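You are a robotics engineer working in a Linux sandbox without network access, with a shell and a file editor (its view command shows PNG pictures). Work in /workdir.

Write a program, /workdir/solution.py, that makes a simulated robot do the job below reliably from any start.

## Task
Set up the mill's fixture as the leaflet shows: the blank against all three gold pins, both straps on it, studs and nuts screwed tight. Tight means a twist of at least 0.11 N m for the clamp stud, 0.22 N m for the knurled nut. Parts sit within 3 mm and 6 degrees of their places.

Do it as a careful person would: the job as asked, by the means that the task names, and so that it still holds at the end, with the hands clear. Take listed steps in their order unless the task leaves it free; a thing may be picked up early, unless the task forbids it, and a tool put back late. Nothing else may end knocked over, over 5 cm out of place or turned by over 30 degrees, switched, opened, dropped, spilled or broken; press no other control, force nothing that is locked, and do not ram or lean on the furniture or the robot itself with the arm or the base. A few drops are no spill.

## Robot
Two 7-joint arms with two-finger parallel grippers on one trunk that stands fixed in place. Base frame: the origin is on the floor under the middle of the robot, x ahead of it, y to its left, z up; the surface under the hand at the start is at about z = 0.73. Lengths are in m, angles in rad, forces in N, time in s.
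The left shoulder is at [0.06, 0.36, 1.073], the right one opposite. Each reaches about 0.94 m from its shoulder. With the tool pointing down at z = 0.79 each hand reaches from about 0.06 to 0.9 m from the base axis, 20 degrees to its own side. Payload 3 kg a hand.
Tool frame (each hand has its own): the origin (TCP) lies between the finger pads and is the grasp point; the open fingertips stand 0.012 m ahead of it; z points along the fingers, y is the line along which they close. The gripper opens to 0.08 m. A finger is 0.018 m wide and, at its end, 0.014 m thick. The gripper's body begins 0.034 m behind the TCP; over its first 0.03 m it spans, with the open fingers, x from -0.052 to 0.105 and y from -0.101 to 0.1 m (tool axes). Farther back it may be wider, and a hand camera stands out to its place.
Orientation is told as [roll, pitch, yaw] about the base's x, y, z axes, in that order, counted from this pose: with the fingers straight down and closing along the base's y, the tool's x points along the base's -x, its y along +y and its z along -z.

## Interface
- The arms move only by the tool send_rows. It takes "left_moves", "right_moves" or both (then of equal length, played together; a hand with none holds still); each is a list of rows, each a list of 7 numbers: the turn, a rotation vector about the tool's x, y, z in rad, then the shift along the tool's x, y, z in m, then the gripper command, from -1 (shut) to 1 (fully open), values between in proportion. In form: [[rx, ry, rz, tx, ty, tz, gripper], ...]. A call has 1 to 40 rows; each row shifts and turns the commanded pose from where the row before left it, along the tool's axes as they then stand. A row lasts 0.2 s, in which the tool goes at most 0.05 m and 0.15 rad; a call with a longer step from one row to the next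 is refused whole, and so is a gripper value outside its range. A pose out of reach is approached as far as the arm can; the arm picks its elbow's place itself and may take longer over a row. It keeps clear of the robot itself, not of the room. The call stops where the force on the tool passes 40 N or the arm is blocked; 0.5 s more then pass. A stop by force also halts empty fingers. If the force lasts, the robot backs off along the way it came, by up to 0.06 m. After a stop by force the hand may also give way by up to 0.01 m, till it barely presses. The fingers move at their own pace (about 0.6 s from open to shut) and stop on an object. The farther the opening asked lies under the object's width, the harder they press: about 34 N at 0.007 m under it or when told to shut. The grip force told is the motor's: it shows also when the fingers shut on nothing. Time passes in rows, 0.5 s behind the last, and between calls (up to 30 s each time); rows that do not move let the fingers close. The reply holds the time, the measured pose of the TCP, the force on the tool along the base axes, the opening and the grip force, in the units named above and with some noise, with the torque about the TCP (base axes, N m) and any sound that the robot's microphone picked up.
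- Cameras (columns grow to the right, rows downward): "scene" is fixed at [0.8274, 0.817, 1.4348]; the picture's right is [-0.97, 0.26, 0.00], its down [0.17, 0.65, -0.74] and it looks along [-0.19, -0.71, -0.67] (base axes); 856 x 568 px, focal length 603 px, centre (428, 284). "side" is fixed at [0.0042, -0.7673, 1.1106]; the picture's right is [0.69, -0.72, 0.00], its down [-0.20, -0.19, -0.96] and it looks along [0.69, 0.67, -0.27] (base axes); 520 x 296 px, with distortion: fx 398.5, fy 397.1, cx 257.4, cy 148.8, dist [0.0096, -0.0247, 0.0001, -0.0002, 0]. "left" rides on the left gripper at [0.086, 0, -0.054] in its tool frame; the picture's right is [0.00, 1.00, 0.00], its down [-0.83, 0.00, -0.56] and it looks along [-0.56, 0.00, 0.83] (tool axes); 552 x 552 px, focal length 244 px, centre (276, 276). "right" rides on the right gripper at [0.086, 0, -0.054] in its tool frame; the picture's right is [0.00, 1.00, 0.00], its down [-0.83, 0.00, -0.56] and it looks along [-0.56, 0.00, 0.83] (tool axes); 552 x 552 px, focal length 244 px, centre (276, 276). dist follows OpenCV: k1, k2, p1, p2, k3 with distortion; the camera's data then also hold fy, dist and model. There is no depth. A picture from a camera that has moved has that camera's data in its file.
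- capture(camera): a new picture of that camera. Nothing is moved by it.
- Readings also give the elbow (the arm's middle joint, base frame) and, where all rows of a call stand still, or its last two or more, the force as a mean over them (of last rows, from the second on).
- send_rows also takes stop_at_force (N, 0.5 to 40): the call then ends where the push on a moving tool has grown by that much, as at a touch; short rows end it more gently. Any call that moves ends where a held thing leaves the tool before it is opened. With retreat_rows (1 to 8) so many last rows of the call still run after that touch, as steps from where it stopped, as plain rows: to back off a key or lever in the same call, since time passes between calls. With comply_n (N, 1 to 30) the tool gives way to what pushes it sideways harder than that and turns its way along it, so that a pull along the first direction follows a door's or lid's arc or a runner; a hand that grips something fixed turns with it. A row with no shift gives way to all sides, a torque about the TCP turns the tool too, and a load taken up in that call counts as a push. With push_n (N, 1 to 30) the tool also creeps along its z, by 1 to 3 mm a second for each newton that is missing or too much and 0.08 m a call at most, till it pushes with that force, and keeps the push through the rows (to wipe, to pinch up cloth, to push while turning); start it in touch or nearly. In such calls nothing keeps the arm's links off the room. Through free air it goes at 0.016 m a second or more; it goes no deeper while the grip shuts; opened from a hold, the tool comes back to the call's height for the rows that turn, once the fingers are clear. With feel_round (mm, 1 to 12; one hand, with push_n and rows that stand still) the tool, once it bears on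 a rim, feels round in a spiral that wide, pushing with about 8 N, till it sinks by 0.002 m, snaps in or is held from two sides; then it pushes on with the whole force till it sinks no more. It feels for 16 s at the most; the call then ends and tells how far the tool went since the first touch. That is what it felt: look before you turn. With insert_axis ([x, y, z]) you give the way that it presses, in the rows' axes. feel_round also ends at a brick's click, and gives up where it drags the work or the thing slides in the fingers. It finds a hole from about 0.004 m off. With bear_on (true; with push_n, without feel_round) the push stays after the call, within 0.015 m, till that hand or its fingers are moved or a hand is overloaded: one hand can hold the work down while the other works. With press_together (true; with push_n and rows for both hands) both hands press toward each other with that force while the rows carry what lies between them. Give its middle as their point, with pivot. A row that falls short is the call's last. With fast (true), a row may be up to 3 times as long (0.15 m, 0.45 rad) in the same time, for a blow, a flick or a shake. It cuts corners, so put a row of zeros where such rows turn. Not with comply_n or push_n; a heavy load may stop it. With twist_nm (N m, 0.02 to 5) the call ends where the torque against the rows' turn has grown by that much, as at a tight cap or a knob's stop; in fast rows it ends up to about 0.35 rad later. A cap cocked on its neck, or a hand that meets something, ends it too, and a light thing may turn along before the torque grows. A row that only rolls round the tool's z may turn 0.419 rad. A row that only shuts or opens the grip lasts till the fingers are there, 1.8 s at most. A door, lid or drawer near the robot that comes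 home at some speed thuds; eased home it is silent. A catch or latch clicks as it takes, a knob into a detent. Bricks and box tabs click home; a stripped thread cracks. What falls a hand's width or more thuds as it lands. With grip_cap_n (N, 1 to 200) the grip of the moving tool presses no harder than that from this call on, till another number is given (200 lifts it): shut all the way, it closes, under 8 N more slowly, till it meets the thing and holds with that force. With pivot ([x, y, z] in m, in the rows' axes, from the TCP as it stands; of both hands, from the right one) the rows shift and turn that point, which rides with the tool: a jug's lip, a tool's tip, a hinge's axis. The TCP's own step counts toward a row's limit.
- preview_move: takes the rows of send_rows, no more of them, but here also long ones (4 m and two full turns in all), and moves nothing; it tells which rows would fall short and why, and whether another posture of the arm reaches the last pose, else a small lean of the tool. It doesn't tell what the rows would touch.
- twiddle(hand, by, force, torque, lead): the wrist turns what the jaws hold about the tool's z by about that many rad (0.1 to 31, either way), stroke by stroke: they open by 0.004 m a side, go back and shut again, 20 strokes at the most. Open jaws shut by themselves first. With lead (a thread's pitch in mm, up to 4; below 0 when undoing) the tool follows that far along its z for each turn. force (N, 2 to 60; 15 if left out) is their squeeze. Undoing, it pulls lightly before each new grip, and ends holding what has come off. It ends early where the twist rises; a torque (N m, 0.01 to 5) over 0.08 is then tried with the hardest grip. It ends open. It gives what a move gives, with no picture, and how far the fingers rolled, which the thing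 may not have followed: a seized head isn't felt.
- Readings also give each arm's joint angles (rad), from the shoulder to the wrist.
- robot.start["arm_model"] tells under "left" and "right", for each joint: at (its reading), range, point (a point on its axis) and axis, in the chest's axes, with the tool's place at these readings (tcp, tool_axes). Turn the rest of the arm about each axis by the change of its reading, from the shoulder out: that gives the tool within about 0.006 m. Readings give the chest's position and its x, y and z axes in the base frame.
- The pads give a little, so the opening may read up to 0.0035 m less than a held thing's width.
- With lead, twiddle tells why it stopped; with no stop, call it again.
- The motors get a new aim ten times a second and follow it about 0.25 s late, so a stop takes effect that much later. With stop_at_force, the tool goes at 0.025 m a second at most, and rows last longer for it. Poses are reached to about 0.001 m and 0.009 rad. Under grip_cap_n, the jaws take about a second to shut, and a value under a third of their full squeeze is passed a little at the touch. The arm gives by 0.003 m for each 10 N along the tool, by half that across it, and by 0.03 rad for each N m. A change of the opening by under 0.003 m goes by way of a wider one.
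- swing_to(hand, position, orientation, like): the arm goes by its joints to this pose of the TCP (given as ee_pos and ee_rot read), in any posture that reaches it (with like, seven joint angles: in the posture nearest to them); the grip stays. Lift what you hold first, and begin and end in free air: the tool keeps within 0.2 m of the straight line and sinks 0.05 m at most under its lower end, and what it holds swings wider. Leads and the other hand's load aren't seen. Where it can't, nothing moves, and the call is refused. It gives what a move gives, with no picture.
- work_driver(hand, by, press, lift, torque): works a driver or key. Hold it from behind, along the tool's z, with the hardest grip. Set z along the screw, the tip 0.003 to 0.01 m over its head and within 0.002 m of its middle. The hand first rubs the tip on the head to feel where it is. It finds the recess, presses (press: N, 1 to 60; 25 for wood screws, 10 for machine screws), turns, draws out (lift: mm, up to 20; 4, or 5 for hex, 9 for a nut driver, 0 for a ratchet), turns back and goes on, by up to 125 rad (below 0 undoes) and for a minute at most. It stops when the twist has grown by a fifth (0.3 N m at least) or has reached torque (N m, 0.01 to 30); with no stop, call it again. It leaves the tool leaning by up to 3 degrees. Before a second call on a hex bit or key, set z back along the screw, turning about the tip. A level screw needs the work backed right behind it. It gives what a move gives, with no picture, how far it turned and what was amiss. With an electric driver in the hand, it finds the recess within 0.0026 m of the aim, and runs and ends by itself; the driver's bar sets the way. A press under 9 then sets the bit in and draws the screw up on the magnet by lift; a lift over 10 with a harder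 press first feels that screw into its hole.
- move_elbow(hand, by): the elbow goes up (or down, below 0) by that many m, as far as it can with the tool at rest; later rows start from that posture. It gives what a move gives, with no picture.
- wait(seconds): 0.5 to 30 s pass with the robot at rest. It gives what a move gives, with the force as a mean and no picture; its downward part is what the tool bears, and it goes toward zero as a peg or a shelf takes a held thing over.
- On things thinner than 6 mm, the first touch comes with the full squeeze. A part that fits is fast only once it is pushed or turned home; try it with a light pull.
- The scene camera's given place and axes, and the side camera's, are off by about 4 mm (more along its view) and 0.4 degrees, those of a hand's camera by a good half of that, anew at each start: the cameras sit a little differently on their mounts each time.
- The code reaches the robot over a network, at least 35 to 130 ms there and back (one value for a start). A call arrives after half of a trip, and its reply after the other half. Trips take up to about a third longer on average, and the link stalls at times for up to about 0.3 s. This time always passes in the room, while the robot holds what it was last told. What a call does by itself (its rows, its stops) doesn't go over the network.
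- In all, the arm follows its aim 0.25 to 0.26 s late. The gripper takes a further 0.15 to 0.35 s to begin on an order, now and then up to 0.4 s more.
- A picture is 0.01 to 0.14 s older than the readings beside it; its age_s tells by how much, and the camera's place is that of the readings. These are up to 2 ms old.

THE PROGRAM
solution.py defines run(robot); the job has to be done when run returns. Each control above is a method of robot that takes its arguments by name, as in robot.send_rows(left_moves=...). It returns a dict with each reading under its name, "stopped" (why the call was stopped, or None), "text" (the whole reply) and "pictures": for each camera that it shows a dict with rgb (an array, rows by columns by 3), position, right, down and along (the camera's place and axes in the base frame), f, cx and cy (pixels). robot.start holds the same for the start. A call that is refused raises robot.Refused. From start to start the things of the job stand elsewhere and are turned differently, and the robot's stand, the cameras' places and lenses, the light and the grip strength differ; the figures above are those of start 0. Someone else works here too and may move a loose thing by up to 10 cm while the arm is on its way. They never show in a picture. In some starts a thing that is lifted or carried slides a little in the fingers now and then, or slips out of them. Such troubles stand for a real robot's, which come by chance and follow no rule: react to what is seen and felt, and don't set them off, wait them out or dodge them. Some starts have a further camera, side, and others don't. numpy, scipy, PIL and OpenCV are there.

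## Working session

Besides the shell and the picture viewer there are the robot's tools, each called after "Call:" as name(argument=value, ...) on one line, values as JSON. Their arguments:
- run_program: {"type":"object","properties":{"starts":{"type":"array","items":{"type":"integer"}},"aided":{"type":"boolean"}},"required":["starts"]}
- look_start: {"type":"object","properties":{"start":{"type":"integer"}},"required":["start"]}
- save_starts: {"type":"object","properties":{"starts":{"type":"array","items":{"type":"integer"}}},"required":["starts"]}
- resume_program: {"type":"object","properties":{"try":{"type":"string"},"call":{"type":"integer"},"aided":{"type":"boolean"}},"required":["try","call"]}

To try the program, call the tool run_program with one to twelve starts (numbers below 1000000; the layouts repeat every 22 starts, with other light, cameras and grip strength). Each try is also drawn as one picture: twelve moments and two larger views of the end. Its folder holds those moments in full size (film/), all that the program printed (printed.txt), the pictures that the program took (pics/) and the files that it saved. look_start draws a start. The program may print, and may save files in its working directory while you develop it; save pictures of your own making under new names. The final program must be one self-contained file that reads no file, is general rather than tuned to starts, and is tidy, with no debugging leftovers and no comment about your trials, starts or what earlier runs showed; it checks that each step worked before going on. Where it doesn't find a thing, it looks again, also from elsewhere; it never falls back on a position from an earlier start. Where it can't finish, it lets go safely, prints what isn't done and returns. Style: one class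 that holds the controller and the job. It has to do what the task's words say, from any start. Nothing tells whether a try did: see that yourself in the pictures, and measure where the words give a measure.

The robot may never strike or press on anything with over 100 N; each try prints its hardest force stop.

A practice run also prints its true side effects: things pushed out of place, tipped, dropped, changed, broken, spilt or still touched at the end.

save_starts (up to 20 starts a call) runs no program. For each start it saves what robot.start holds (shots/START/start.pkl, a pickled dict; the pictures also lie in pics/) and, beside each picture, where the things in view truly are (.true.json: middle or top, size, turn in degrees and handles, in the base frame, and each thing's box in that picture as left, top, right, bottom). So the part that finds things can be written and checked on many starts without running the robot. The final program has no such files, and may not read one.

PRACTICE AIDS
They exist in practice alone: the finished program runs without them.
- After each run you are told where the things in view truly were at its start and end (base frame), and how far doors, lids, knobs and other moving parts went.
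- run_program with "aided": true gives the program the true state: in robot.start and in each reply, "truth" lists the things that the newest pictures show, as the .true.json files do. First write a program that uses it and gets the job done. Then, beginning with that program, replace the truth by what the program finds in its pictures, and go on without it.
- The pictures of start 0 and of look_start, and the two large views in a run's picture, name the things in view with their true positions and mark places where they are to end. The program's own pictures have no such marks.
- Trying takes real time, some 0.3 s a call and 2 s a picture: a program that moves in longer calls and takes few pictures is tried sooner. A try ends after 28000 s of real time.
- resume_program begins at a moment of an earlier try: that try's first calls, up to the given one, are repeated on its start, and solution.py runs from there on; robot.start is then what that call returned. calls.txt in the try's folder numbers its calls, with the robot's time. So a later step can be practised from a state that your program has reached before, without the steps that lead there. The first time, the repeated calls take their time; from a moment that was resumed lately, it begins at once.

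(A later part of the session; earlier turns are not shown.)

```bash
cd /workdir; cat src/a_head* src/a2_kinds* src/b_hand*
```

```text
"""Sets up the milling fixture as its leaflet shows.

The hand cameras are calibrated on the fixture's holes, and the parts are found by fitting their
outlines to several pictures. Each part is then carried to its place, by way of a free spot on the
table where one grip cannot do it, and every step is checked by touch and by sight.
Lengths are in metres; the tables of shapes are in millimetres.
"""
import contextlib
import functools
import itertools
from types import SimpleNamespace as Record

import cv2
import numpy as np
from scipy.spatial.transform import Rotation
import sys; sys.path.insert(0, "/workdir/dev"); from dbg import *  #D

MM = 0.001
QUARTER = np.pi / 2
UP = np.array([0.0, 0.0, 1.0])
DOWN_POSE = np.diag([-1.0, 1.0, -1.0])
HANDS = ("left", "right")
SIDE = {"left": 1, "right": -1}
WOOD, GREY, BLACK, GOLD, BLUE, RED = 1, 2, 4, 8, 16, 32


def turn(x=0.0, y=0.0, z=0.0):
    """The matrix of a rotation vector."""
    return cv2.Rodrigues(np.array([x, y, z], float))[0]


def rotvec(matrix):
    return Rotation.from_matrix(matrix).as_rotvec()


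def frame(place=(0.0, 0.0, 0.0), axes=np.eye(3)):
    pose = np.eye(4)
    pose[:3, :3], pose[:3, 3] = axes, place
    return pose


def carry(pose, points):
    """Points of a frame, told in its parent's axes."""
    return points @ pose[:3, :3].T + pose[:3, 3]


def shifted(pose, shift):
    return frame(pose[:3, 3] + shift, pose[:3, :3])


def swung(pose, point, rotation):
    """A pose turned by a rotation vector about a point."""
    return frame(point, turn(*rotation)) @ shifted(pose, -point)


def line(start, goal, step):
    """Poses that lead straight from one to another in steps that a row can make."""
    shift, rotation = (goal - start)[:3, 3], rotvec(goal[:3, :3] @ start[:3, :3].T)
    count = int(max(np.linalg.norm(shift) / step, np.linalg.norm(rotation) / 0.13)) + 1
    return [frame(start[:3, 3] + share * shift, turn(*share * rotation) @ start[:3, :3])
            for share in np.arange(1, count + 1) / count]


def unit(vectors):
    return vectors / (np.linalg.norm(vectors, axis=-1, keepdims=True) + 1e-12)


def circle(radius, z, x=0.0, y=0.0, corners=24):
    angle = np.linspace(0, 2 * np.pi, corners, endpoint=False)
    return np.c_[x + radius * np.cos(angle), y + radius * np.sin(angle), np.full(corners, z)] * MM


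def oblong(x0, x1, y0, y1, z):
    return np.array([[x0, y0, z], [x1, y0, z], [x1, y1, z], [x0, y1, z]]) * MM


def along_edges(corners):
    """Points all along the edges of a polygon."""
    return np.linspace(corners, np.roll(corners, 1, axis=0), 24).reshape(-1, 3)


def shadow(points):
    """Points along the edge of the shadow that a thing casts straight down on z = 0."""
    return along_edges(points[cv2.convexHull(points[:, :2].astype(np.float32), returnPoints=False)[:, 0]]) * [1, 1, 0]


def piece(colour, *layers):
    """A convex body through level outlines, from the lowest to the highest."""
    return Record(colour=colour, points=np.vstack(layers), foot=layers[0], top=layers[-1])


def rod(colour, radius, z0, z1, x=0.0, y=0.0):
    return piece(colour, circle(radius, z0, x, y), circle(radius, z1, x, y))


def bevelled(colour, radius, z0, z1, bevel=0.7):
    return piece(colour, circle(radius - bevel, z0), circle(radius, z0 + bevel),
                 circle(radius, z1 - bevel), circle(radius - bevel, z1))


def spigot(colour, radius, length, x=0.0):
    return piece(colour, circle(0.62 * radius, 0, x), circle(radius, 2.7, x), circle(radius, length, x))


def box(colour, x0, x1, y0, y1, z0, z1):
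    return piece(colour, oblong(x0, x1, y0, y1, z0), oblong(x0, x1, y0, y1, z1))


def globe(colour, radius, z):
    return piece(colour, *(circle(radius * np.cos(a), z + radius * np.sin(a))
                           for a in np.linspace(-1.5, 1.5, 11)))


# The fixture's frame: x ahead, y to the left, the origin on the plate under the blank's middle.
PINS = [(33.6, 30), (33.6, -30), (16.3, 68.5)]
BUTTONS = [(0, -47.8), (14, 47.8), (-14, 47.8)]
STUDS = [(0, 93), (0, -93)]
POSTS = [(0, 127), (0, -127)]
BALL = (-52, 75)
BLOCK = (-52, -72)
PLATE_MARKS = ([(*p, 9.5) for p in PINS] + [(*p, 6.4) for p in BUTTONS + POSTS + [BALL]]
               + [(*p, 5.3) for p in STUDS] + [(-52, -60, 4.4), (-52, -84, 4.4)]
               + [(x, y, 5.0) for x in (60, -58) for y in (18, -18)])
PLATE_HEIGHT, TABLE_GUESS = 0.060, 0.73
CAMERA_MOUNT = frame((0.086, 0, -0.0545), np.array([[0, -0.826, -0.563], [1, 0, 0], [0, -0.563, 0.826]]))
FIXTURE = [box(GREY, -96, 96, -96, 96, -60, -39), box(GREY, -108, -96, -26, -10, -60, -42),
           box(GREY, -75, 75, -150, 150, -24, 0)]
PLATE = Record(pieces=[], holes=[circle(r, 0, x, y) for x, y, r in PLATE_MARKS], middle=np.zeros(3))

UPRIGHT, INVERTED, LYING = turn(), turn(x=np.pi), turn(y=np.pi / 2)
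SIDEWAYS = [turn(x=np.pi / 2), turn(x=-np.pi / 2)]
PEG_RESTS = [UPRIGHT, LYING, INVERTED]
SLOTS = [np.vstack([circle(6, z, 7)[np.r_[18:24, 0:7]], circle(6, z, -7)[6:19]]) for z in (0, 14)]


def face(width, z0, z1, half=0, stations=(0, -5, 5), pose=np.eye(4), least=6, risk=0.0):
    """Where the fingers can close along y on a part: the patch they meet, and the least of it that holds."""
    return Record(width=width, z0=z0, z1=z1, half=half, stations=stations, pose=pose, least=least, risk=risk)


def kind(colour, pieces, rests, count, faces=(), folds=0, holes=()):
    """A sort of part, with its origin under its middle.

    rests: the ways it can lie; folds: its symmetry about z (0 for a round part).
    """
    points = np.vstack([body.points for body in pieces])
    return Record(colour=colour, pieces=pieces, rests=rests, count=count, faces=faces, folds=folds,
                  holes=holes, points=points, middle=(points.max(0) + points.min(0)) / 2)


KINDS = {
    "wide tray": kind(GREY, [box(GREY, -82, 82, -102, 102, 0, 20)], [UPRIGHT], 1, folds=2),
    "narrow tray": kind(GREY, [box(GREY, -34.5, 34.5, -122.5, 122.5, 0, 12),
                               *(rod(0, radius, z, z + 7, 1.5, y) for y in (93.5, 47.5)
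                                 for radius, z in ((8, 12), (4, 19)))], [UPRIGHT], 1, folds=2),
    "blank": kind(GREY, [box(GREY, -60, 60, -25, 25, 0, 28)], [UPRIGHT, SIDEWAYS[0], LYING], 1,
                  [face(50, 0, 28, 60, (0, -9, 9, -22, 22, -38, 38), least=8),
                   face(28, -25, 25, 60, (0, -30, 30), frame(14 * MM * UP, SIDEWAYS[0]), least=8)], folds=2),
    "strap": kind(BLACK, [piece(BLACK, oblong(-50, 50, -15, 15, 0), oblong(-50, 50, -15, 15, 6.5),
                                oblong(-28, 50, -15, 15, 14))], [UPRIGHT, INVERTED, *SIDEWAYS, LYING], 2,
                  [face(30, 0, 14, 48, (0, -16, 16, -32, 32)),
                   face(14, -15, 15, 48, (-20, 22), frame(7 * MM * UP, SIDEWAYS[0]), risk=0.5)],
                  folds=1, holes=SLOTS),
    "block": kind(RED, [spigot(0, 4, 10, -12), spigot(0, 4, 10, 12), box(RED, -21, 21, -11, 11, 10, 28),
                        box(GREY, -9, 9, -9, 9, 28, 32)], [UPRIGHT, SIDEWAYS[0], LYING, INVERTED], 1,
                  [face(22, 10, 28, 21, (0, -12, 12)), face(42, 10, 28, 11, pose=frame(axes=turn(z=QUARTER)))],
                  folds=2),
    "nut": kind(GOLD, [bevelled(GOLD, 11, 0, 7), bevelled(GOLD, 17.1, 7, 21)],
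                [*PEG_RESTS, turn(y=0.6), turn(y=1.15)], 2, [face(34, 7, 21, stations=[0])],
                holes=[circle(5.8, 0), circle(5.8, 21)]),
    "post": kind(BLUE, [spigot(BLUE, 5.5, 12), bevelled(BLUE, 9.8, 12, 54)], PEG_RESTS, 2, [face(20, 12, 54)]),
    "pin": kind(GOLD, [spigot(GOLD, 5.5, 12), bevelled(GOLD, 7.8, 12, 44, 1)], PEG_RESTS, 3, [face(16, 12, 43)]),
    "button": kind(BLACK, [spigot(BLACK, 5.5, 12), bevelled(BLACK, 8.8, 12, 26)], PEG_RESTS, 3, [face(18, 12, 26)]),
    "stud": kind(GREY, [spigot(0, 5, 10), rod(GREY, 10, 10, 45),
                        piece(GREY, circle(5, 45), circle(5, 82.5), circle(3.5, 84))], [UPRIGHT, LYING], 2,
                 [face(10, 55, 82, stations=[0]), face(20, 10, 45, stations=[0], risk=0.3)]),
    "ball": kind(GREY, [spigot(0, 5.5, 12), bevelled(GREY, 9, 12, 24.6), rod(0, 3.2, 24.6, 35), globe(GREY, 7.9, 42)],
                 [UPRIGHT, LYING], 1, [face(18, 12, 24), face(16, 38, 46, stations=[0], least=8, risk=1.0)]),
    "washer": kind(GREY, [bevelled(GREY, 13, 0, 5, 0.5)], [UPRIGHT], 2, [face(26, 0, 5, stations=[0], least=3)],
                   holes=[circle(6, 5)]),
}
PEGS = ("button", "pin", "post", "ball", "block")
SHIFTABLE = ("blank", "strap")
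SPIGOTS = {"stud": 10, "button": 12, "pin": 12, "post": 12, "ball": 12, "block": 10}

# The grip that slips at the seat, the knurl's width and the height to grip it at, and the torques to try.
SCREWS = {"stud": Record(clutch=16, width=20, knurl=50.5 * MM, torques=(0.2, 0.2, 0.17, 0.15)),
          "nut": Record(clutch=10, width=34, knurl=18 * MM, torques=(0.34, 0.34, 0.3, 0.27))}
LEAD, STROKE = 1.5 * MM, 5.7
PIN_PLAY = (0.55 * MM, 0.8 * MM)

# The leaflet's steps: the part, its place on the fixture, its yaw, and how deep it goes in or on.
STEPS = ([("stud", (*p, -10), 0, 10) for p in STUDS] + [("button", (*p, -12), 0, 12) for p in BUTTONS]
         + [("pin", (*p, -12), 0, 12) for p in PINS] + [("post", (*p, -12), 0, 12) for p in POSTS]
         + [("block", (*BLOCK, -10), QUARTER, 10), ("ball", (*BALL, -12), 0, 12),
            ("blank", (1.2, 1.1, 14), QUARTER, 18)]
         + [("strap", (*p, 42), QUARTER * np.sign(p[1]), 32) for p in STUDS]
         + [("washer", (*p, 56), 0, 18) for p in STUDS] + [("nut", (*p, 61), 0, 13) for p in STUDS])

# What is looked over before the blank, before each nut and at the end.
REVIEWS = {"blank": ("stud", *PEGS), "nut": SHIFTABLE, None: SHIFTABLE}

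CELL = 2.5 * MM
AREA = (0.32, 1.04, -0.70, 0.74)
GRID, BORDER = (288, 576), 40
LIKELY, CLEAR, SURE = 0.28, 0.45, 0.55

# Clearances round the hand, as (beside, above, the cost of falling short of them).
MARGINS = [(1.25 * MM, 0.2 * MM, np.inf), (2.5 * MM, 1.5 * MM, 1.0), (5 * MM, 3 * MM, 0.3), (10 * MM, 5 * MM, 0.1)]
TILTS = np.radians([side * angle for angle in (0, 10, 20, 30, 38, 45, 52, 60, 75, 90, 105, 117, 128, 142, 180)
                    for side in (1, -1)])
SPINS = 36
MID_ROLL, ROLL_SPAN = -0.785, 2.6
TAKING_GAP, LEAVING_GAP, TIGHT_GAP = 4, 2.5, 2
LIMITS = {"stud": dict(tilt=0), "nut": dict(tilt=0), "washer": dict(drop=7 * MM, push=8),
          "blank": dict(offset=0, shift=np.array([-3.5, -3.5, 0]) * MM), **{name: dict(push=14) for name in PEGS}}
DETOUR = 1.2

# Further ways to set a part down for a new grip: its rest, and a pose from which it may fall into that.
TURNOVERS = {**{name: [(LYING, turn(y=2.1))] for name in PEGS},
             "block": [(LYING, turn(y=1.83)), (SIDEWAYS[0], turn(x=2.0)), (INVERTED, None)],
             "nut": [(LYING, turn(y=1.83)), (UPRIGHT, UPRIGHT)],
             "strap": [(LYING, None), (INVERTED, None), (SIDEWAYS[1], None)],
             "stud": [(LYING, None)], "blank": [(LYING, None)], "washer": []}
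HOVER = 0.055
PARKED = [-0.4, -0.55, 0, 2.65, 0, 1.0, -0.4]

# The underside of the wrist and the forearm: bowls, each so far back from the wrist and so far to its left.
BOWL = np.vstack([circle(65 * np.sin(a), -65 * np.cos(a), corners=12) for a in (0.3, 0.7, 1.1, 1.5)])
BOWLS = [(0, 0), (0, 0.085), (0.09, 0), (0.09, 0.07), (0.18, 0.02)]


def hand_boxes(width):
    """The gripper as boxes (x0, x1, y0, y1, z0, z1 in the tool's frame) at an opening in mm."""
    finger = [(-9, 9, 0, 14, -9, 12), (-10, 10, 7, 20, -18, -9), (-11, 11, 10, 26, -34, -18)]
    boxes = [(x0, x1, *sorted((side * (width / 2 + y0), side * (width / 2 + y1))), z0, z1)
             for x0, x1, y0, y1, z0, z1 in finger for side in (1, -1)]
    return boxes + [(-19, 19, -102, 102, -48, -34), (-25, 25, -104, 104, -66, -48),
                    (-32, 32, -104, 104, -100, -66), (-53, -30, -17, 17, -89, -46),
                    (72, 95, -16, 16, -88, -48), (95, 109, -16, 16, -88, -56), (30, 75, -6, 6, -92, -68),
                    (-60, 60, -60, 60, -150, -108), (-48, 48, -48, 48, -215, -150)]


def project(view, points):
    """Pixel positions (column, row) of points, and their depths."""
    local = (points - view.place) @ view.axes
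    depth = np.maximum(local[..., 2], 0.01)
    return local[..., :2] * (view.f / depth)[..., None] + view.centre, depth


def on_level(view, pixels, z):
    """Where the rays through pixels meet the level z."""
    rays = np.c_[(pixels - view.centre) / view.f, np.ones(len(pixels))] @ view.axes.T
    return view.place + rays * ((z - view.place[2]) / np.minimum(rays[:, 2], -0.05))[:, None]


def sample(image, pixels, smooth=False, outside=0):
    """An image's values at pixel positions, given as rows x columns x 2."""
    return cv2.remap(image, pixels.astype(np.float32), None,
                     cv2.INTER_LINEAR if smooth else cv2.INTER_NEAREST,
                     borderMode=cv2.BORDER_CONSTANT, borderValue=outside)


def paint(image, pixels, value):
    """Fills the convex hull of pixel positions."""
    hull = cv2.convexHull(np.round(np.clip(pixels, -4000, 4000) * 8).astype(np.int32))
    cv2.fillConvexPoly(image, hull, value, shift=3)


def disc(radius):
    return cv2.getStructuringElement(cv2.MORPH_ELLIPSE, (2 * round(radius) + 1,) * 2)


def slopes(view, points, normals):
    """How many pixels each point moves along its normal in the picture for a metre in the room."""
    pixels, depth = project(view, points)
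    along = ((pixels - view.centre) * normals).sum(1) / view.f
    return (np.c_[normals, -along] * (view.f / depth)[:, None]) @ view.axes.T


def robust_step(jacobian, gaps, weights, stiffness, pull, scale):
    """A Gauss-Newton step that discounts outliers; stiffness and pull tell what is known before."""
    step = np.zeros(jacobian.shape[1])
    for width in (4 * scale, 2 * scale, scale, scale):
        w = weights / (1 + ((gaps - jacobian @ step) / width) ** 2)
        step = np.linalg.solve(jacobian.T @ (jacobian * w[:, None]) + stiffness,
                               jacobian.T @ (w * gaps) + stiffness @ pull)
    return step


def find_edges(view, points, normals, reach, colours=None):
    """How far along its normal each outline point's edge lies in the picture, and how sure that is."""
    steps = np.arange(-reach - 2, reach + 2.01, 0.5)
    lines = project(view, points)[0][:, None] + normals[:, None] * steps[:, None]
    values = sample(view.rgb, lines, True).astype(np.float32)
    change = np.linalg.norm(values[:, 2:] - values[:, :-2], axis=2)
    change /= np.sqrt(values[:, 1:-1].mean(2) + 10)
    middle = change[:, 3:-3]
    merit = np.sqrt(middle) * (middle >= change[:, 2:-4]) * (middle >= change[:, 4:-2])
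    merit *= np.exp(-0.5 * (steps[4:-4] / reach) ** 2)
    if colours is not None:
        own = ((sample(view.labels, lines) & colours[:, None]) > 0).astype(np.float32)
        merit *= 1 + (own[:, :-8] + own[:, 1:-7] - own[:, 7:-1] - own[:, 8:]).clip(-0.5, 2)
    rows, best = np.arange(len(points)), merit.argmax(1)
    before, peak, after = (change[rows, best + k] for k in (2, 3, 4))
    offset = 0.25 * (after - before) / np.maximum(2 * peak - before - after, 1e-3)
    return steps[best + 4] + offset.clip(-0.5, 0.5), (merit[rows, best] > 0) * peak ** 2 / (peak ** 2 + 1)


def edge_field(rgb):
    """At each pixel the direction of the edge, as a doubled angle, weighted by how clear it is."""
    image = np.sqrt(cv2.GaussianBlur(rgb.astype(np.float32), (0, 0), 0.7) + 10)
    dx, dy = cv2.Sobel(image, -1, 1, 0), cv2.Sobel(image, -1, 0, 1)
    xx, yy, xy = (np.einsum("ijk,ijk->ij", a, b) for a, b in ((dx, dx), (dy, dy), (dx, dy)))
    field = np.dstack([xx - yy, 2 * xy]) / (xx + yy + 5)[..., None]
    return np.round(cv2.GaussianBlur(field, (0, 0), 0.7) * 127).astype(np.int8)


def trace(view, loop, spacing):
    """Evenly spaced points on a convex loop, their pixels, and their outward normals in the picture."""
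    loop = np.vstack([loop, loop[:1]])
    pixels = project(view, loop)[0]
    sides = pixels[1:] - pixels[:-1]
    lengths = np.hypot(*sides.T) + 1e-6
    ends = np.cumsum(lengths)
    count = int(min(max(ends[-1] / spacing, 8), 90))
    at = (np.arange(count) + 0.5) * (ends[-1] / count)
    side = np.searchsorted(ends, at)
    back = ((ends[side] - at) / lengths[side])[:, None]
    normals = sides[:, ::-1] / lengths[:, None] * [1, -1]
    normals *= np.sign((normals * pixels[1:] * lengths[:, None]).sum())
    return Record(points=loop[side + 1] + (loop[side] - loop[side + 1]) * back,
                  pixels=pixels[side + 1] - sides[side] * back, normals=normals[side],
                  fence=normals, limits=(normals * pixels[1:]).sum(1))


def outline(view, shape, pose, spacing=3):
    """The edges that a part shows to a camera: points, normals, colours within and weights."""
    eye = (view.place - pose[:3, 3]) @ pose[:3, :3]
    hulls = []
    for body in shape.pieces:
        points = carry(pose, body.points)
        order = cv2.convexHull(project(view, points)[0].astype(np.float32), returnPoints=False)
        hulls.append(trace(view, points[order[:, 0]], spacing))
    loops = [(trace(view, carry(pose, hole), spacing), None, 0, 0.8) for hole in shape.holes
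             if (eye[2] > hole[0, 2]) == (hole[0, 2] >= shape.middle[2])]
    for body, hull in zip(shape.pieces, hulls):
        loops.append((hull, body, body.colour, 1.0 if body.colour else 0.5))
        above = eye[2] > body.top[0, 2]
        if len(body.points) < 100 and (above or eye[2] < body.foot[0, 2]):
            loops.append((trace(view, carry(pose, body.top if above else body.foot), spacing), body, 0, 0.4))
    rows = []
    for loop, body, colour, weight in loops:
        row = np.empty((len(loop.points), 7))
        row[:, :3], row[:, 3:5], row[:, 5], row[:, 6] = loop.points, loop.normals, colour, weight
        for other, around in zip(shape.pieces, hulls):
            if body is not None and other is not body:
                within = (loop.pixels @ around.fence.T - around.limits).max(1) < 0.7
                in_front = (eye[2] > other.foot[0, 2] if other.foot[0, 2] > body.foot[0, 2]
                            else eye[2] < other.top[0, 2])
                row[within, 6] *= 0 if in_front else 0.5
        rows.append(row[row[:, 6] > 0])
    rows = np.vstack(rows)
    return rows[:, :3], rows[:, 3:5], rows[:, 5].astype(np.uint8), rows[:, 6]


def colour_spots(shape, axes):
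    """Points on the upper side of a part turned by axes, which show its colour from all around."""
    spots = []
    for body in shape.pieces:
        if body.colour == shape.colour:
            points = body.points @ axes.T
            middle = (points.max(0) + points.min(0)) / 2
            upper = points[points[:, 2] > middle[2] + 0.4 * (points[:, 2].max() - middle[2])]
            upper = middle + (upper[::-(-len(upper) // 7)] - middle) * [0.7, 0.7, 0.9]
            spots += [upper, middle + (upper - middle) * [0.75, 0.75, 1]]
    return np.vstack(spots)


def settled(shape, pose):
    """The pose with a small lean taken out, or None if the part leans clearly."""
    axes = pose[:3, :3]
    if shape.folds:
        nearest = axes[:, np.abs(axes[2]).argmax()]
        lean, limit = np.cross(nearest * np.sign(nearest[2]), UP), 0.055
    elif abs(axes[2, 2]) > 0.7:
        lean, limit = np.cross(axes[:, 2] * np.sign(axes[2, 2]), UP), 0.13
    else:
        lean, limit = np.cross(axes[:, 2], unit(axes[:, 2] * [1, 1, 0])), 0.13
    if np.linalg.norm(lean) > limit:
        return None
    axes = turn(*lean) @ axes
    return frame(carry(pose, shape.middle) - axes @ shape.middle, axes)
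```

```bash
cd /workdir; cat src/b2_grasp* src/c_cal*
```

```text
@functools.cache
def hand_points(width):
    """Points on the gripper's skin at an opening in mm; all but the fingers are taken a little larger."""
    boxes = np.array(hand_boxes(width), float).reshape(-1, 3, 2)
    boxes[6:] += [-2, 2]
    points = []
    for index, bounds in enumerate(boxes):
        spacing = 7 if index < 6 else 11 if bounds[2, 1] > -60 else 20
        ticks = [np.linspace(low, high, int(np.ceil((high - low) / spacing)) + 1) for low, high in bounds]
        grid = np.stack(np.meshgrid(*ticks), -1).reshape(-1, 1, 3)
        buried = ((grid > boxes[..., 0]) & (grid < boxes[..., 1])).all(2).any(1)
        points.append(grid[~buried & (grid[:, 0, 2] > bounds[2, 0] - (index < 6)), 0])
    return np.vstack(points) * MM


@functools.cache
def grasps_of(name):
    """The ways to hold a sort of part: tool poses in its frame, each with its width and its risk."""
    shape, grasps = KINDS[name], {}
    low, high = shape.points.min(0) - MM, shape.points.max(0) + MM
    for face in shape.faces:
        span = face.z1 - face.z0
        patch = np.mgrid[-face.half:face.half + 0.1, 0:1, face.z0 + 0.5:face.z1].reshape(3, -1).T * MM
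        body = hand_points(face.width)[hand_points(face.width)[:, 2] < -31 * MM]
        heights = np.linspace(face.z0 + min(7, span / 2), face.z1 - min(4, span / 2), 2 + span // 14)
        for tilt, x, z, depth, flip in itertools.product(TILTS, face.stations, heights, (0, 4, 7, 10.5),
                                                         (0, np.pi) if shape.folds == 1 else (0,)):
            axes = turn(y=tilt) @ DOWN_POSE @ turn(z=flip)
            tcp = np.array([x, 0, z]) * MM - axes[:, 2] * depth * MM
            on_pad = (patch - tcp) @ axes / MM
            contact = ((np.abs(on_pad[:, 0]) < 8.5) & (np.abs(on_pad[:, 2] - 1.5) < 9.7)).sum()
            contact /= 17 if face.half else 1
            pose = face.pose @ frame(tcp, axes)
            points = carry(pose, body)
            if contact >= face.least and not ((points > low) & (points < high)).all(1).any():
                risk = (face.risk + 1.2 * min(abs(tilt), 1) + 1.5 * max(1 - contact / min(14, span), 0) ** 2
                        + abs(x) / (face.half or 15) + 0.01 * abs(on_pad[:, 2].mean()))
                grasps[face.width, tilt, flip, *np.round(tcp / (2 * MM))] = Record(
                    pose=pose, width=face.width, risk=risk, tilt=abs(tilt), offset=abs(x), rough=False)
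    return list(grasps.values())


def pinches_of(part):
    """Rough grips with the fingers' lowest corner across a part as it lies, good enough to drag it."""
    points, pinches = carry(part.pose, part.shape.points), []
    bottom, top = points[:, 2].min(), points[:, 2].max()
    heights = sorted({max(z, bottom + MM) for z in (top - 0.04, (bottom + top) / 2 - 3 * MM, top - 0.012)})
    for yaw, tilt in itertools.product(np.linspace(0, 2 * np.pi, 24, endpoint=False), np.linspace(-0.9, 0.9, 13)):
        level, axes = turn(z=yaw), turn(y=tilt) @ DOWN_POSE
        low, high = (points @ level).min(0), (points @ level).max(0)
        width, corner = 2 * round((high[1] - low[1]) / (2 * MM)), np.array([np.clip(-60 * tilt, -8, 8), 0, 12.3]) * MM
        for offset, z in itertools.product((0, 0.2, -0.2, 0.4, -0.4), heights if width <= 80 - 2 * TAKING_GAP else ()):
            tcp = np.r_[(low + high)[:2] / 2 + [offset * (high - low)[0], 0], z] - axes @ corner
            pinches.append(Record(pose=np.linalg.solve(part.pose, frame(level @ tcp, level @ axes)), width=width,
                                  risk=abs(tilt) + 4 * abs(offset) + width / 10 + 60 * (z - heights[0]),
                                  tilt=0, offset=0, rough=True))
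    return pinches


def middle_of(part):
    return carry(part.pose, part.shape.middle)


def apart(shape, pose, other):
    """How far any point of a part moves from one pose to another."""
    return np.linalg.norm(carry(pose, shape.points) - carry(other, shape.points), axis=1).max()


def spun(pose, count):
    """A pose turned about its own z in so many equal steps."""
    return np.array([pose @ frame(axes=turn(z=2 * np.pi * step / count)) for step in range(count)])


def resting(shape, axes):
    """The pose of a part, turned by axes, that lies on z = 0 with its middle over the origin."""
    return frame(-(axes @ shape.middle) - UP * ((shape.points - shape.middle) @ axes[2]).min(), axes)


def station(poses, **traits):
    """A place where a hand takes or leaves a part, with all the poses that are alike there."""
    usual = dict(final=False, tilt=np.inf, offset=np.inf, risk=0, depth=0, push=4, drop=0, gap=TAKING_GAP,
                 shift=np.zeros(3), misses=(), settled=None)
    return Record(poses=poses, **usual | traits)


def let_fall(place, **traits):
    """A station at which a part is let go a little above its rest, which leaves room for a slanting hand."""
    return Record(**vars(place) | dict(drop=5 * MM, risk=place.risk + 0.8, settled=place) | traits)


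class FixtureJob:
    def __init__(self, robot):
        self.robot, self.state = robot, robot.start
        self.shoulder = {hand: np.add(robot.start["arm_model"][hand]["point"][0], robot.start["chest position"])
                         for hand in HANDS}
        self.aim = {hand: self.tool(hand) for hand in HANDS}
        self.doubt = {hand: np.ones(2) for hand in HANDS}
        self.opening = dict.fromkeys(HANDS, 80)
        self.mount = {hand: np.eye(4) for hand in HANDS}
        self.plate, self.gains = {}, {}
        self.table, self.fixture, self.active, self.carrying = TABLE_GUESS, None, None, None
        self.bench, self.covered, self.clutter = None, None, np.zeros(GRID, np.float32)
        self.parts = [Record(name=name, shape=shape, pose=None, score=0, goal=None, inspected=False, misses=[])
                      for name, shape in KINDS.items() for _ in range(shape.count)]

    # Cameras

    def make_view(self, hand, picture, width):
        view = Record(hand=hand, rgb=np.ascontiguousarray(picture["rgb"]), f=picture["f"], width=width,
                      centre=np.array([picture["cx"], picture["cy"]]) - 0.5,
                      told=frame(picture["position"],
                                 np.c_[picture["right"], picture["down"], picture["along"]]))
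        self.aim_view(view)
        self.mask_hand(view)
        return view

    def aim_view(self, view):
        pose = view.told @ self.mount[view.hand]
        view.place, view.axes = pose[:3, 3], pose[:3, :3]

    def mask_hand(self, view):
        """Marks the pixels that show the gripper itself."""
        tool = view.told @ np.linalg.inv(CAMERA_MOUNT)
        view.cover = np.zeros(view.rgb.shape[:2], np.uint8)
        for bounds in hand_boxes(view.width / MM)[:8]:
            paint(view.cover, project(view, carry(tool, box(0, *bounds).points))[0], 255)
        view.cover = cv2.dilate(view.cover, np.ones((7, 7), np.uint8))

    @staticmethod
    def gold_rings(view, level):
        """The pixels of the three gold rings, in the order of PINS, or None."""
        rgb = cv2.GaussianBlur(view.rgb, (0, 0), 0.6).astype(np.float32) + 10
        yellow = np.clip(128 + 100 * np.log(rgb[..., 1] / rgb[..., 2]), 0, 255).astype(np.uint8)
        stands_out = (yellow.astype(int) - cv2.medianBlur(yellow, 41) > 18) & (view.cover == 0)
        rings = []
        for contour in cv2.findContours(stands_out.astype(np.uint8), cv2.RETR_EXTERNAL,
                                        cv2.CHAIN_APPROX_NONE)[0]:
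            if 20 < len(contour) < 200:
                rim = on_level(view, contour[:, 0].astype(float), level)
                middle = (rim.max(0) + rim.min(0)) / 2
                radii = np.linalg.norm(rim - middle, axis=1)
                if 7.5 * MM < radii.mean() < 11.5 * MM and radii.std() < 1.2 * MM:
                    rings.append(middle)
        model = np.array(PINS) @ [MM, MM * 1j]
        model -= model.mean()
        for trio in itertools.permutations(rings[:12], 3):
            seen = np.array(trio) @ [1, 1j, 0]
            seen -= seen.mean()
            likeness = np.vdot(model, seen) / np.vdot(model, model)
            if abs(abs(likeness) - 1) < 0.12 and np.abs(model * likeness - seen).max() < 2.5 * MM:
                return np.array(trio), np.angle(likeness)
        return None

    def calibrate(self, hand, views):
        """Fits the camera's mount and the plate's pose to the plate's marks; tells the misfit."""
        found = [(view, rings) for view in views if (rings := self.gold_rings(view, self.table + PLATE_HEIGHT))]
        if len(found) < 3:
            return np.inf
        pins = np.c_[PINS, np.zeros(3)] * MM
        axes = turn(z=found[-1][1][1])
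        plate = frame(found[-1][1][0].mean(0) - axes @ pins.mean(0), axes)
        seen_rings = [(view, project(view, rings[0])[0]) for view, rings in found]
        stiffness = np.diag(np.repeat([0.1, 0.1, 0.005, 0.008], 3) ** -2.0)
        for reach in (0, 0, 0, 2.5, 2, 1.5, 1.5):
            rows = []
            for view, pixels in seen_rings if reach == 0 else [(view, None) for view in views]:
                if reach == 0:
                    points, normals = carry(plate, pins).repeat(2, 0), np.tile(np.eye(2), (3, 1))
                    gaps, weights = (pixels - project(view, points[::2])[0]).ravel(), np.full(6, 4.0)
                else:
                    points, normals, _, _ = outline(view, PLATE, plate, 2)
                    at, depth = project(view, points)
                    gaps, weights = find_edges(view, points, normals, reach)
                    weights *= (sample(view.cover, at[None], outside=255)[0] == 0) * (depth < 0.3)
                slope = slopes(view, points, normals)
                rows.append(np.c_[slope, np.cross(points - plate[:3, 3], slope), -slope @ view.axes,
                                  -np.cross(points - view.place, slope) @ view.axes, gaps, weights])
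            rows, mount = np.vstack(rows), self.mount[hand]
            pull = np.r_[np.zeros(6), -mount[:3, 3], -rotvec(mount[:3, :3])]
            step = robust_step(rows[:, :12], rows[:, 12], rows[:, 13], stiffness, pull, 0.5 if reach else 3)
            plate = frame(plate[:3, 3] + step[:3], turn(*step[3:6]) @ plate[:3, :3])
            self.mount[hand] = mount @ frame(step[6:9], turn(*step[9:]))
            for view in views:
                self.aim_view(view)
        self.plate[hand] = frame(plate[:3, 3], turn(z=rotvec(plate[:3, :3])[2]))
        return np.median(np.abs(rows[rows[:, 13] > 0.5, 12]))
```

```bash
cd /workdir; cat src/d_see*
```

```text
    def balance(self, hand, views):
        """Learns the camera's colour cast from the plate and its exposure from the wood."""
        spots = carry(self.plate[hand], np.mgrid[-65:66:10, -140:141:10, 0:1].reshape(3, -1).T * MM)
        greys = []
        for view in views:
            pixels = project(view, spots)[0][None]
            greys.append(sample(view.rgb, pixels)[sample(view.cover, pixels, outside=255) == 0])
        greys = np.vstack(greys) + 1.0
        greys = greys[greys.max(1) < 245]
        cast = np.median(greys / greys[:, 1:2], axis=0)
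        rgb = np.vstack([view.rgb[::6, ::6][view.cover[::6, ::6] == 0] for view in views]) / cast + 3
        yellow = np.log(rgb[:, 1] / rgb[:, 2])
        self.gains[hand] = 140 / np.median(rgb[(yellow > 0.3) & (yellow < 0.42), 1]) / cast

    def label(self, view):
        """Sorts the pixels by colour, and notes the height of what is known to hide the table."""
        rgb = cv2.GaussianBlur(view.rgb.astype(np.float32), (0, 0), 0.7)
        r, g, b = cv2.split(rgb * self.gains[view.hand].astype(np.float32) + 3)
        red, yellow = np.log(r / g), np.log(g / b)
        plain = (np.abs(red) < 0.14) & (yellow > -0.12) & (yellow < 0.22)
        glare = view.rgb[..., 1] > 235
        tests = {WOOD: (yellow > 0.27) & (yellow < 0.5) & (red < 0.32) & (g > 40),
                 GREY: (plain & (g > 58)) | glare,
                 BLACK: (plain & (g < 115)) | ((g < 50) & (red < 0.45) & (red > -0.1)),
                 GOLD: ((yellow > 0.52) & (red < 0.55) & (g > 48)) | (glare & (yellow > 0.03)),
                 BLUE: red + yellow < -0.2,
                 RED: red - 0.3 * yellow > 0.45}
        view.labels = sum(test * np.uint8(colour) for colour, test in tests.items())
        view.field = edge_field(view.rgb)
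        for body in FIXTURE:
            self.hide(view, self.plate[view.hand], body)

    def hide(self, view, pose, body):
        for face in (carry(pose, body.foot), carry(pose, body.top)):
            pixels, depth = project(view, along_edges(face))
            if depth.max() > 0.02:
                layer = np.zeros_like(view.cover)
                paint(layer, pixels[depth > 0.02], int(max(face[:, 2].min() - self.table, 0) / MM))
                np.maximum(view.cover, layer, out=view.cover)

    def in_sight(self, view, points, pixels):
        return sample(view.cover, pixels, outside=255) <= np.clip((points[..., 2] - self.table) / MM + 3, 3, 250)

    def best_views(self, views, pose, shape, count):
        """The nearest views that show the part."""
        spots = pose[:3, 3] + colour_spots(shape, pose[:3, :3])
        ranked = []
        for view in views:
            pixels, depth = project(view, spots[None])
            share = self.in_sight(view, spots[None], pixels).mean()
            if share > 0.4 and depth.min() > 0.04:
                ranked.append((np.linalg.norm(spots[0] - view.place) / share, len(ranked), view))
        return [view for _, _, view in sorted(ranked)[:count]]

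    def edge_match(self, views, shape, pose, shifts=np.zeros((1, 3))):
        """How well the part's outline lies on edges in the pictures, for each shift of its pose."""
        total = seen = 0
        for view in views:
            points, normals, _, weights = outline(view, shape, pose, 3 if len(shifts) == 1 else 5)
            points = points + shifts[:, None]
            pixels = project(view, points)[0]
            weights = weights * self.in_sight(view, points, pixels) / weights.sum()
            doubled = np.c_[normals[:, 0] ** 2 - normals[:, 1] ** 2, 2 * normals.prod(1)] / 127
            total = total + (np.einsum("ijk,jk->ij", sample(view.field, pixels), doubled) * weights).sum(1)
            seen = seen + weights.sum(1)
        return total / np.maximum(seen, 0.3)

    def match(self, views, shape, pose):
        """How well a part in this pose explains the pictures, from 0 to about 0.8."""
        spots = (pose[:3, 3] + colour_spots(shape, pose[:3, :3]))[None]
        hits = seen = 0
        for view in views:
            pixels = project(view, spots)[0]
            shown = self.in_sight(view, spots, pixels)
            hits += (shown & (sample(view.labels, pixels) & shape.colour > 0)).sum()
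            seen += shown.sum()
        return self.edge_match(views, shape, pose)[0] * min(1.25 * hits / seen, 1) if seen else 0.0

    def fit(self, views, shape, pose, spread, reaches=(5, 3, 2, 1.5), axes=UPRIGHT):
        """Moves a pose onto the edges; spread tells how far it may be off, along and about the axes."""
        basis = np.kron(np.eye(2), axes)
        stiffness, pull = basis @ np.diag(np.asarray(spread, float) ** -2) @ basis.T, np.zeros(6)
        for reach in reaches:
            middle, rows = carry(pose, shape.middle), []
            for view in views:
                points, normals, colours, weights = outline(view, shape, pose)
                gaps, sure = find_edges(view, points, normals, reach, colours)
                weights = weights * sure * self.in_sight(view, points[None], project(view, points[None])[0])[0]
                slope = slopes(view, points, normals)
                rows.append(np.c_[slope, np.cross(points - middle, slope), gaps, weights * 8 / len(points)])
            rows = np.vstack(rows)
            step = robust_step(rows[:, :6], rows[:, 6], rows[:, 7], stiffness, pull, max(0.8, reach / 4))
            turned = turn(*step[3:]) @ pose[:3, :3]
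            pose, pull = frame(middle + step[:3] - turned @ shape.middle, turned), pull - step
        return pose

    def track(self, views, shape, pose, axes=UPRIGHT, sink=1e-5, trust=0.04):
        """Fits a part that may have slid along two of the axes and turned about the third.

        A pose far from the given one counts only if it matches better by the trust put in that.
        """
        turns = shape.folds or abs(pose[:3, 2] @ axes[:, 2]) < 0.9
        steps = int(np.ptp(shape.points, axis=0).max() / (8 * MM)) + 2
        shifts, starts = np.mgrid[-13:14, -13:14, 0:1].reshape(3, -1).T * MM @ axes.T, []
        for angle in np.linspace(-0.3, 0.3, 2 * steps + 1) if turns else [0]:
            turned = swung(pose, carry(pose, shape.middle), angle * axes[:, 2])
            scores = self.edge_match(views, shape, turned, shifts)
            starts.append((scores.max(), shifted(turned, shifts[scores.argmax()])))
        spread = (0.002, 0.002, sink, 1e-4, 1e-4, 0.05 if turns else 1e-4)
        near = self.fit(views, shape, pose, spread, (7, 4, 2, 1.5), axes)
        far = self.fit(views, shape, max(starts, key=lambda start: start[0])[1], spread, (3, 2, 1.5), axes)
        return far if self.edge_match(views, shape, far) > self.edge_match(views, shape, near) + trust else near

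    def fit_resting(self, views, shape, pose, levels):
        """Fits a part that lies level or leans on something; tells the match and the pose."""
        free = self.fit(views, shape, pose, (0.01, 0.01, 0.006, 0.4, 0.4, 0.4), (5, 3, 2))
        free = self.fit(views, shape, free, (0.01, 0.01, 0.006, 0.4, 0.4, 0.4), (2, 1.5))
        level = settled(shape, free)
        clear_lean = level is None
        level = self.fit(views, shape, pose if clear_lean else level, (0.01, 0.01, 0.003, 1e-4, 1e-4, 0.4),
                         (5, 3, 2) if clear_lean else (1.5,))
        fits = [(self.match(views, shape, level), level)]
        if clear_lean:
            fits.append((self.match(views, shape, free) - 0.02, free))
        score, pose = max(fits, key=lambda fit: fit[0])
        points = carry(pose, shape.points)
        foot = points[points[:, 2] < points[:, 2].min() + MM].mean(0)
        gaps = [z - points[:, 2].min() for z, cells in levels if sample(cells, self.cells(foot, AREA)[None, None])[0, 0]]
        gap = min(gaps, key=abs, default=np.inf)
        if abs(gap) > 4 * MM:
            return score - 0.15 if foot[2] > self.table else 0.0, pose
        return score, self.fit(views, shape, shifted(pose, gap * UP), (0.003, 0.003, 1e-5, 1e-4, 1e-4, 0.1), (2,))

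    def level_image(self, view, image, z, area, outside=0):
        """A picture as it falls on the level z, over an area's cells (rows along x)."""
        corner = np.array([area[0], area[2], z]) - view.place
        lens = np.array([[view.f, 0, view.centre[0]], [0, view.f, view.centre[1]], [0, 0, 1]])
        warp = lens @ view.axes.T @ np.c_[[0, CELL, 0], [CELL, 0, 0], corner]
        size = (round((area[3] - area[2]) / CELL), round((area[1] - area[0]) / CELL))
        return cv2.warpPerspective(image, warp, size, flags=cv2.INTER_NEAREST | cv2.WARP_INVERSE_MAP,
                                   borderValue=outside)

    def colour_shares(self, views, z, area):
        """For each colour and cell, the percentage of near views that see the colour at height z."""
        x, y = np.arange(area[0], area[1] - CELL / 2, CELL), np.arange(area[2], area[3] - CELL / 2, CELL)
        seen = np.zeros((len(x), len(y)), np.uint8)
        hits = {colour: seen.copy() for colour in (WOOD, GREY, BLACK, GOLD, BLUE, RED)}
        for view in views:
            dx, dy = (x - view.place[0]).astype(np.float32)[:, None], (y - view.place[1]).astype(np.float32)
            shown = self.level_image(view, view.cover, z, area, 255) <= min((z - self.table) / MM + 3, 250)
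            shown &= dx ** 2 + dy ** 2 < (1.45 * (view.place[2] - z)) ** 2
            shown &= (dx * np.float32(view.axes[0, 2]) + dy * np.float32(view.axes[1, 2])
                      > (view.place[2] - z) * view.axes[2, 2])
            labels = self.level_image(view, view.labels, z, area) * shown
            seen += shown
            for colour, count in hits.items():
                count += (labels & colour) > 0
        return {colour: cv2.divide(count, seen, scale=100) for colour, count in hits.items()}, seen

    def cells(self, points, area):
        """The (column, row) of points in an area's grid."""
        return (points[..., 1::-1] - [area[2], area[0]]) / CELL

    def footprints(self, margin):
        """The cells under the fixture and the known parts, widened by a margin."""
        cells = np.zeros(GRID, np.uint8)
        for pose, body in self.bodies():
            paint(cells, self.cells(carry(pose, body.points), AREA), 1)
        return cv2.dilate(cells, disc(margin / CELL))

    def bodies(self, without=None):
        return [(self.fixture, body) for body in FIXTURE if self.fixture is not None] + [
            (part.pose, body) for part in self.parts if part.pose is not None and part is not without
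            for body in part.shape.pieces]

    def map_table(self, views):
        """Notes the table's extent, and the cells on it that no picture shows as bare wood."""
        shares, seen = self.colour_shares(views, self.table, AREA)
        wood = cv2.morphologyEx((shares[WOOD] > 40).astype(np.uint8), cv2.MORPH_OPEN, disc(3))
        _, patches, sizes, _ = cv2.connectedComponentsWithStats(wood)
        self.bench = np.zeros(GRID, np.uint8)
        paint(self.bench, np.argwhere(patches == 1 + sizes[1:, 4].argmax())[:, ::-1], 1)
        self.covered = (shares[WOOD] < 15).astype(np.uint8)

    def map_clutter(self, views):
        """Bounds the height of each large unknown thing by where wood can be seen behind it."""
        unknown = cv2.morphologyEx(self.covered & self.bench, cv2.MORPH_CLOSE, disc(2))
        unknown = cv2.morphologyEx(unknown & (1 - self.footprints(0.012)), cv2.MORPH_OPEN, disc(2))
        _, things, sizes, _ = cv2.connectedComponentsWithStats(unknown)
        unknown &= sizes[things, 4] * CELL ** 2 > 0.0012
        self.clutter = np.zeros(GRID, np.float32)
        for z in self.table + np.arange(0.02, 0.27, 0.02):
            self.clutter[unknown > 0] = z
            unknown &= cv2.morphologyEx((self.colour_shares(views, z, AREA)[0][WOOD] == 0).astype(np.uint8),
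                                        cv2.MORPH_CLOSE, disc(3))
        grey = self.colour_shares(views, self.table, AREA)[0][GREY]
        for thing in np.flatnonzero(sizes[1:, 4] * CELL ** 2 > 0.01) + 1:
            if grey[things == thing].mean() > 60:
                self.map_leaflet(things == thing)

    def map_leaflet(self, cells):
        """The leaflet is a card that leans back by 30 degrees from its lower edge."""
        columns = np.flatnonzero(cells.any(0))
        edge = np.c_[cells.argmax(0)[columns], columns].astype(np.float32)
        inner = edge[len(edge) // 4:-len(edge) // 4]
        along, start = cv2.fitLine(inner, cv2.DIST_L1, 0, 0.01, 0.01).reshape(2, 2)
        back = along[::-1] * [1, -1] * np.sign(along[1])
        ends = (edge[np.abs((edge - start) @ back) < 4] - start) @ along
        if len(ends) > len(edge) / 2:
            grid = np.indices(GRID).transpose(1, 2, 0) - start
            card = (grid @ back > -1) & (grid @ along > ends.min() - 3) & (grid @ along < ends.max() + 3)
            self.clutter[cells] = 0
            self.clutter[card] = self.table + np.minimum(0.02 + 1.8 * CELL * (grid @ back)[card], 0.28)

    def supports(self, name, rest, thorough):
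        """The heights at which a part may rest, each with the cells where that holds."""
        table = self.bench.copy()
        if "tray" in name:
            return [(self.table, table)]
        bulky = cv2.morphologyEx((self.covered | 1 - self.bench) & (1 - self.footprints(0.01)),
                                 cv2.MORPH_OPEN, disc(0.05 / CELL))
        table &= 1 - bulky
        levels = [(self.table, table)]
        tops = [("base", self.fixture, FIXTURE[0]), ("plate", self.fixture, FIXTURE[2])]
        tops += [(part.name, part.pose, part.shape.pieces[0]) for part in self.parts
                 if part.name in ("wide tray", "narrow tray", "blank", "strap") and part.pose is not None]
        for what, pose, body in tops:
            face, cells = carry(pose, body.top), np.zeros(GRID, np.uint8)
            paint(cells, self.cells(face, AREA), 1)
            if what != "plate":
                table &= 1 - cv2.erode(cells, disc(1))
            usual = "tray" in what and name not in ("blank", "strap") and (
                rest is UPRIGHT or KINDS[name].colour != GREY)
            steps = [0] if thorough or usual else []
            holed = what == "wide tray" or what == "plate" and thorough
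            if holed and rest is UPRIGHT and name in SPIGOTS:
                steps.append(-SPIGOTS[name])
            if what == "narrow tray" and name == "washer":
                steps.append(8)
            levels += [(face[0, 2] + step * MM, cells) for step in steps]
        return levels

    def candidates(self, name, views, area, rest, shares, levels):
        """Rough poses of a part that lies in the given way, as (edge match, pose), best first."""
        shape, found, near = KINDS[name], [], {}
        (j0, i0), (j1, i1) = np.round(self.cells(np.reshape(area, (2, 2)).T, AREA)).astype(int)
        turned = shape.points @ rest.T
        if "tray" in name:
            yaws = [rotvec(self.fixture[:3, :3])[2]]
        elif not shape.folds and abs(rest[2, 2]) > 0.99:
            yaws = [0.0]
        else:
            span = np.pi if shape.folds == 2 and (abs(rest[2, 2]) > 0.5 or name == "blank") else 2 * np.pi
            yaws = np.arange(0, span, min(0.35, 0.011 / np.ptp(turned, axis=0)[:2].max()))
        for z, cells in levels:
            offset = -(rest @ shape.middle) * [1, 1, 0] + UP * (z - turned[:, 2].min())
            spots = offset + colour_spots(shape, rest)
            maps = [shares(round(spot[2] / 0.004))[shape.colour] for spot in spots]
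            nearby = cv2.dilate(maps[0], np.ones((2 * int(np.hypot(*spots[0, :2]) / CELL) + 3,) * 2, np.uint8))
            rows, columns = np.nonzero(cells[i0:i1, j0:j1] & (nearby[BORDER:-BORDER, BORDER:-BORDER] > 30))
            starts = (rows + BORDER) * nearby.shape[1] + columns + BORDER
            for yaw in yaws:
                axes = turn(z=yaw)
                steps = np.round(spots @ axes.T / CELL).astype(int) @ [nearby.shape[1], 1, 0]
                share = np.mean([image.take(starts + step) for image, step in zip(maps, steps)], axis=0)
                i, j, share = rows[share > 60], columns[share > 60], share[share > 60]
                places = axes @ offset + np.c_[area[0] + i * CELL, area[2] + j * CELL, 0 * i]
                tiles = i // 24 * 1000 + j // 24
                for tile in np.unique(tiles):
                    group = np.flatnonzero(tiles == tile)
                    pose = frame(places[group].mean(0), axes @ rest)
                    if not near.get(tile):
                        near[tile] = self.best_views(views, pose, shape, 3)
                    if near[tile]:
                        scores = self.edge_match(near[tile], shape, pose, places[group] - pose[:3, 3])
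                        scores *= np.minimum(share[group] / 80, 1)
                        for _ in range(2):
                            best = places[group[scores.argmax()]]
                            found.append((scores.max(), frame(best, axes @ rest)))
                            scores[np.linalg.norm(places[group] - best, axis=1) < 0.012] = 0
        return sorted((hit for hit in found if hit[0] > 0.15), key=lambda hit: -hit[0])

    @staticmethod
    def overlap(shape, pose, other_shape, other_pose):
        """Whether either part's middle lies inside the other."""
        def inside(point, shape, pose):
            local = (point - pose[:3, 3]) @ pose[:3, :3]
            return (np.abs(local - shape.middle) < np.maximum(np.ptp(shape.points, axis=0) / 2, 0.01)).all()
        return (inside(carry(pose, shape.middle), other_shape, other_pose)
                or inside(carry(other_pose, other_shape.middle), shape, pose))

    def search(self, missing, views, area=AREA, thorough=False):
        """Looks for the missing parts in the pictures and notes the pose of each one found."""
        @functools.cache
        def shares(step):
            return self.colour_shares(views, step * 0.004, area + BORDER * CELL * np.array([-1, 1, -1, 1]))[0]

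        def taken(shape, pose):
            return any(part.pose is not None and "tray" not in part.name
                       and self.overlap(shape, pose, part.shape, part.pose) for part in self.parts)

        for name, shape in KINDS.items():
            wanted, hits = [part for part in missing if part.name == name], []
            if not wanted:
                continue
            for rest in shape.rests:
                tried, levels = [], self.supports(name, rest, thorough)
                for _, pose in self.candidates(name, views, area, rest, shares, levels):
                    again = [other for other in tried if self.overlap(shape, pose, shape, other)]
                    if len(again) >= 3 or taken(shape, pose):
                        continue
                    tried.append(pose)
                    near = self.best_views(views, pose, shape, 4)
                    if near:
                        score, pose = self.fit_resting(near, shape, pose, levels)
                        hits.append((score - 0.02 * (rest is not UPRIGHT), pose))
                    if len(tried) >= 3 * len(wanted) + 3:
                        break
                hits.sort(key=lambda hit: -hit[0])
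                chosen = []
                for score, pose in hits:
                    if score > LIKELY and not taken(shape, pose) and not any(
                            self.overlap(shape, pose, shape, other) for _, other in chosen):
                        chosen.append((score, pose))
                if not thorough and len(chosen) >= len(wanted) and chosen[len(wanted) - 1][0] > SURE:
                    break
            log("search", name, [round(float(s), 2) for s, _ in chosen])  #D
            for part, (score, pose) in zip(wanted, chosen):
                part.pose, part.score = pose, score
                if "tray" in name:
                    for view in views:
                        self.hide(view, pose, shape.pieces[0])
```

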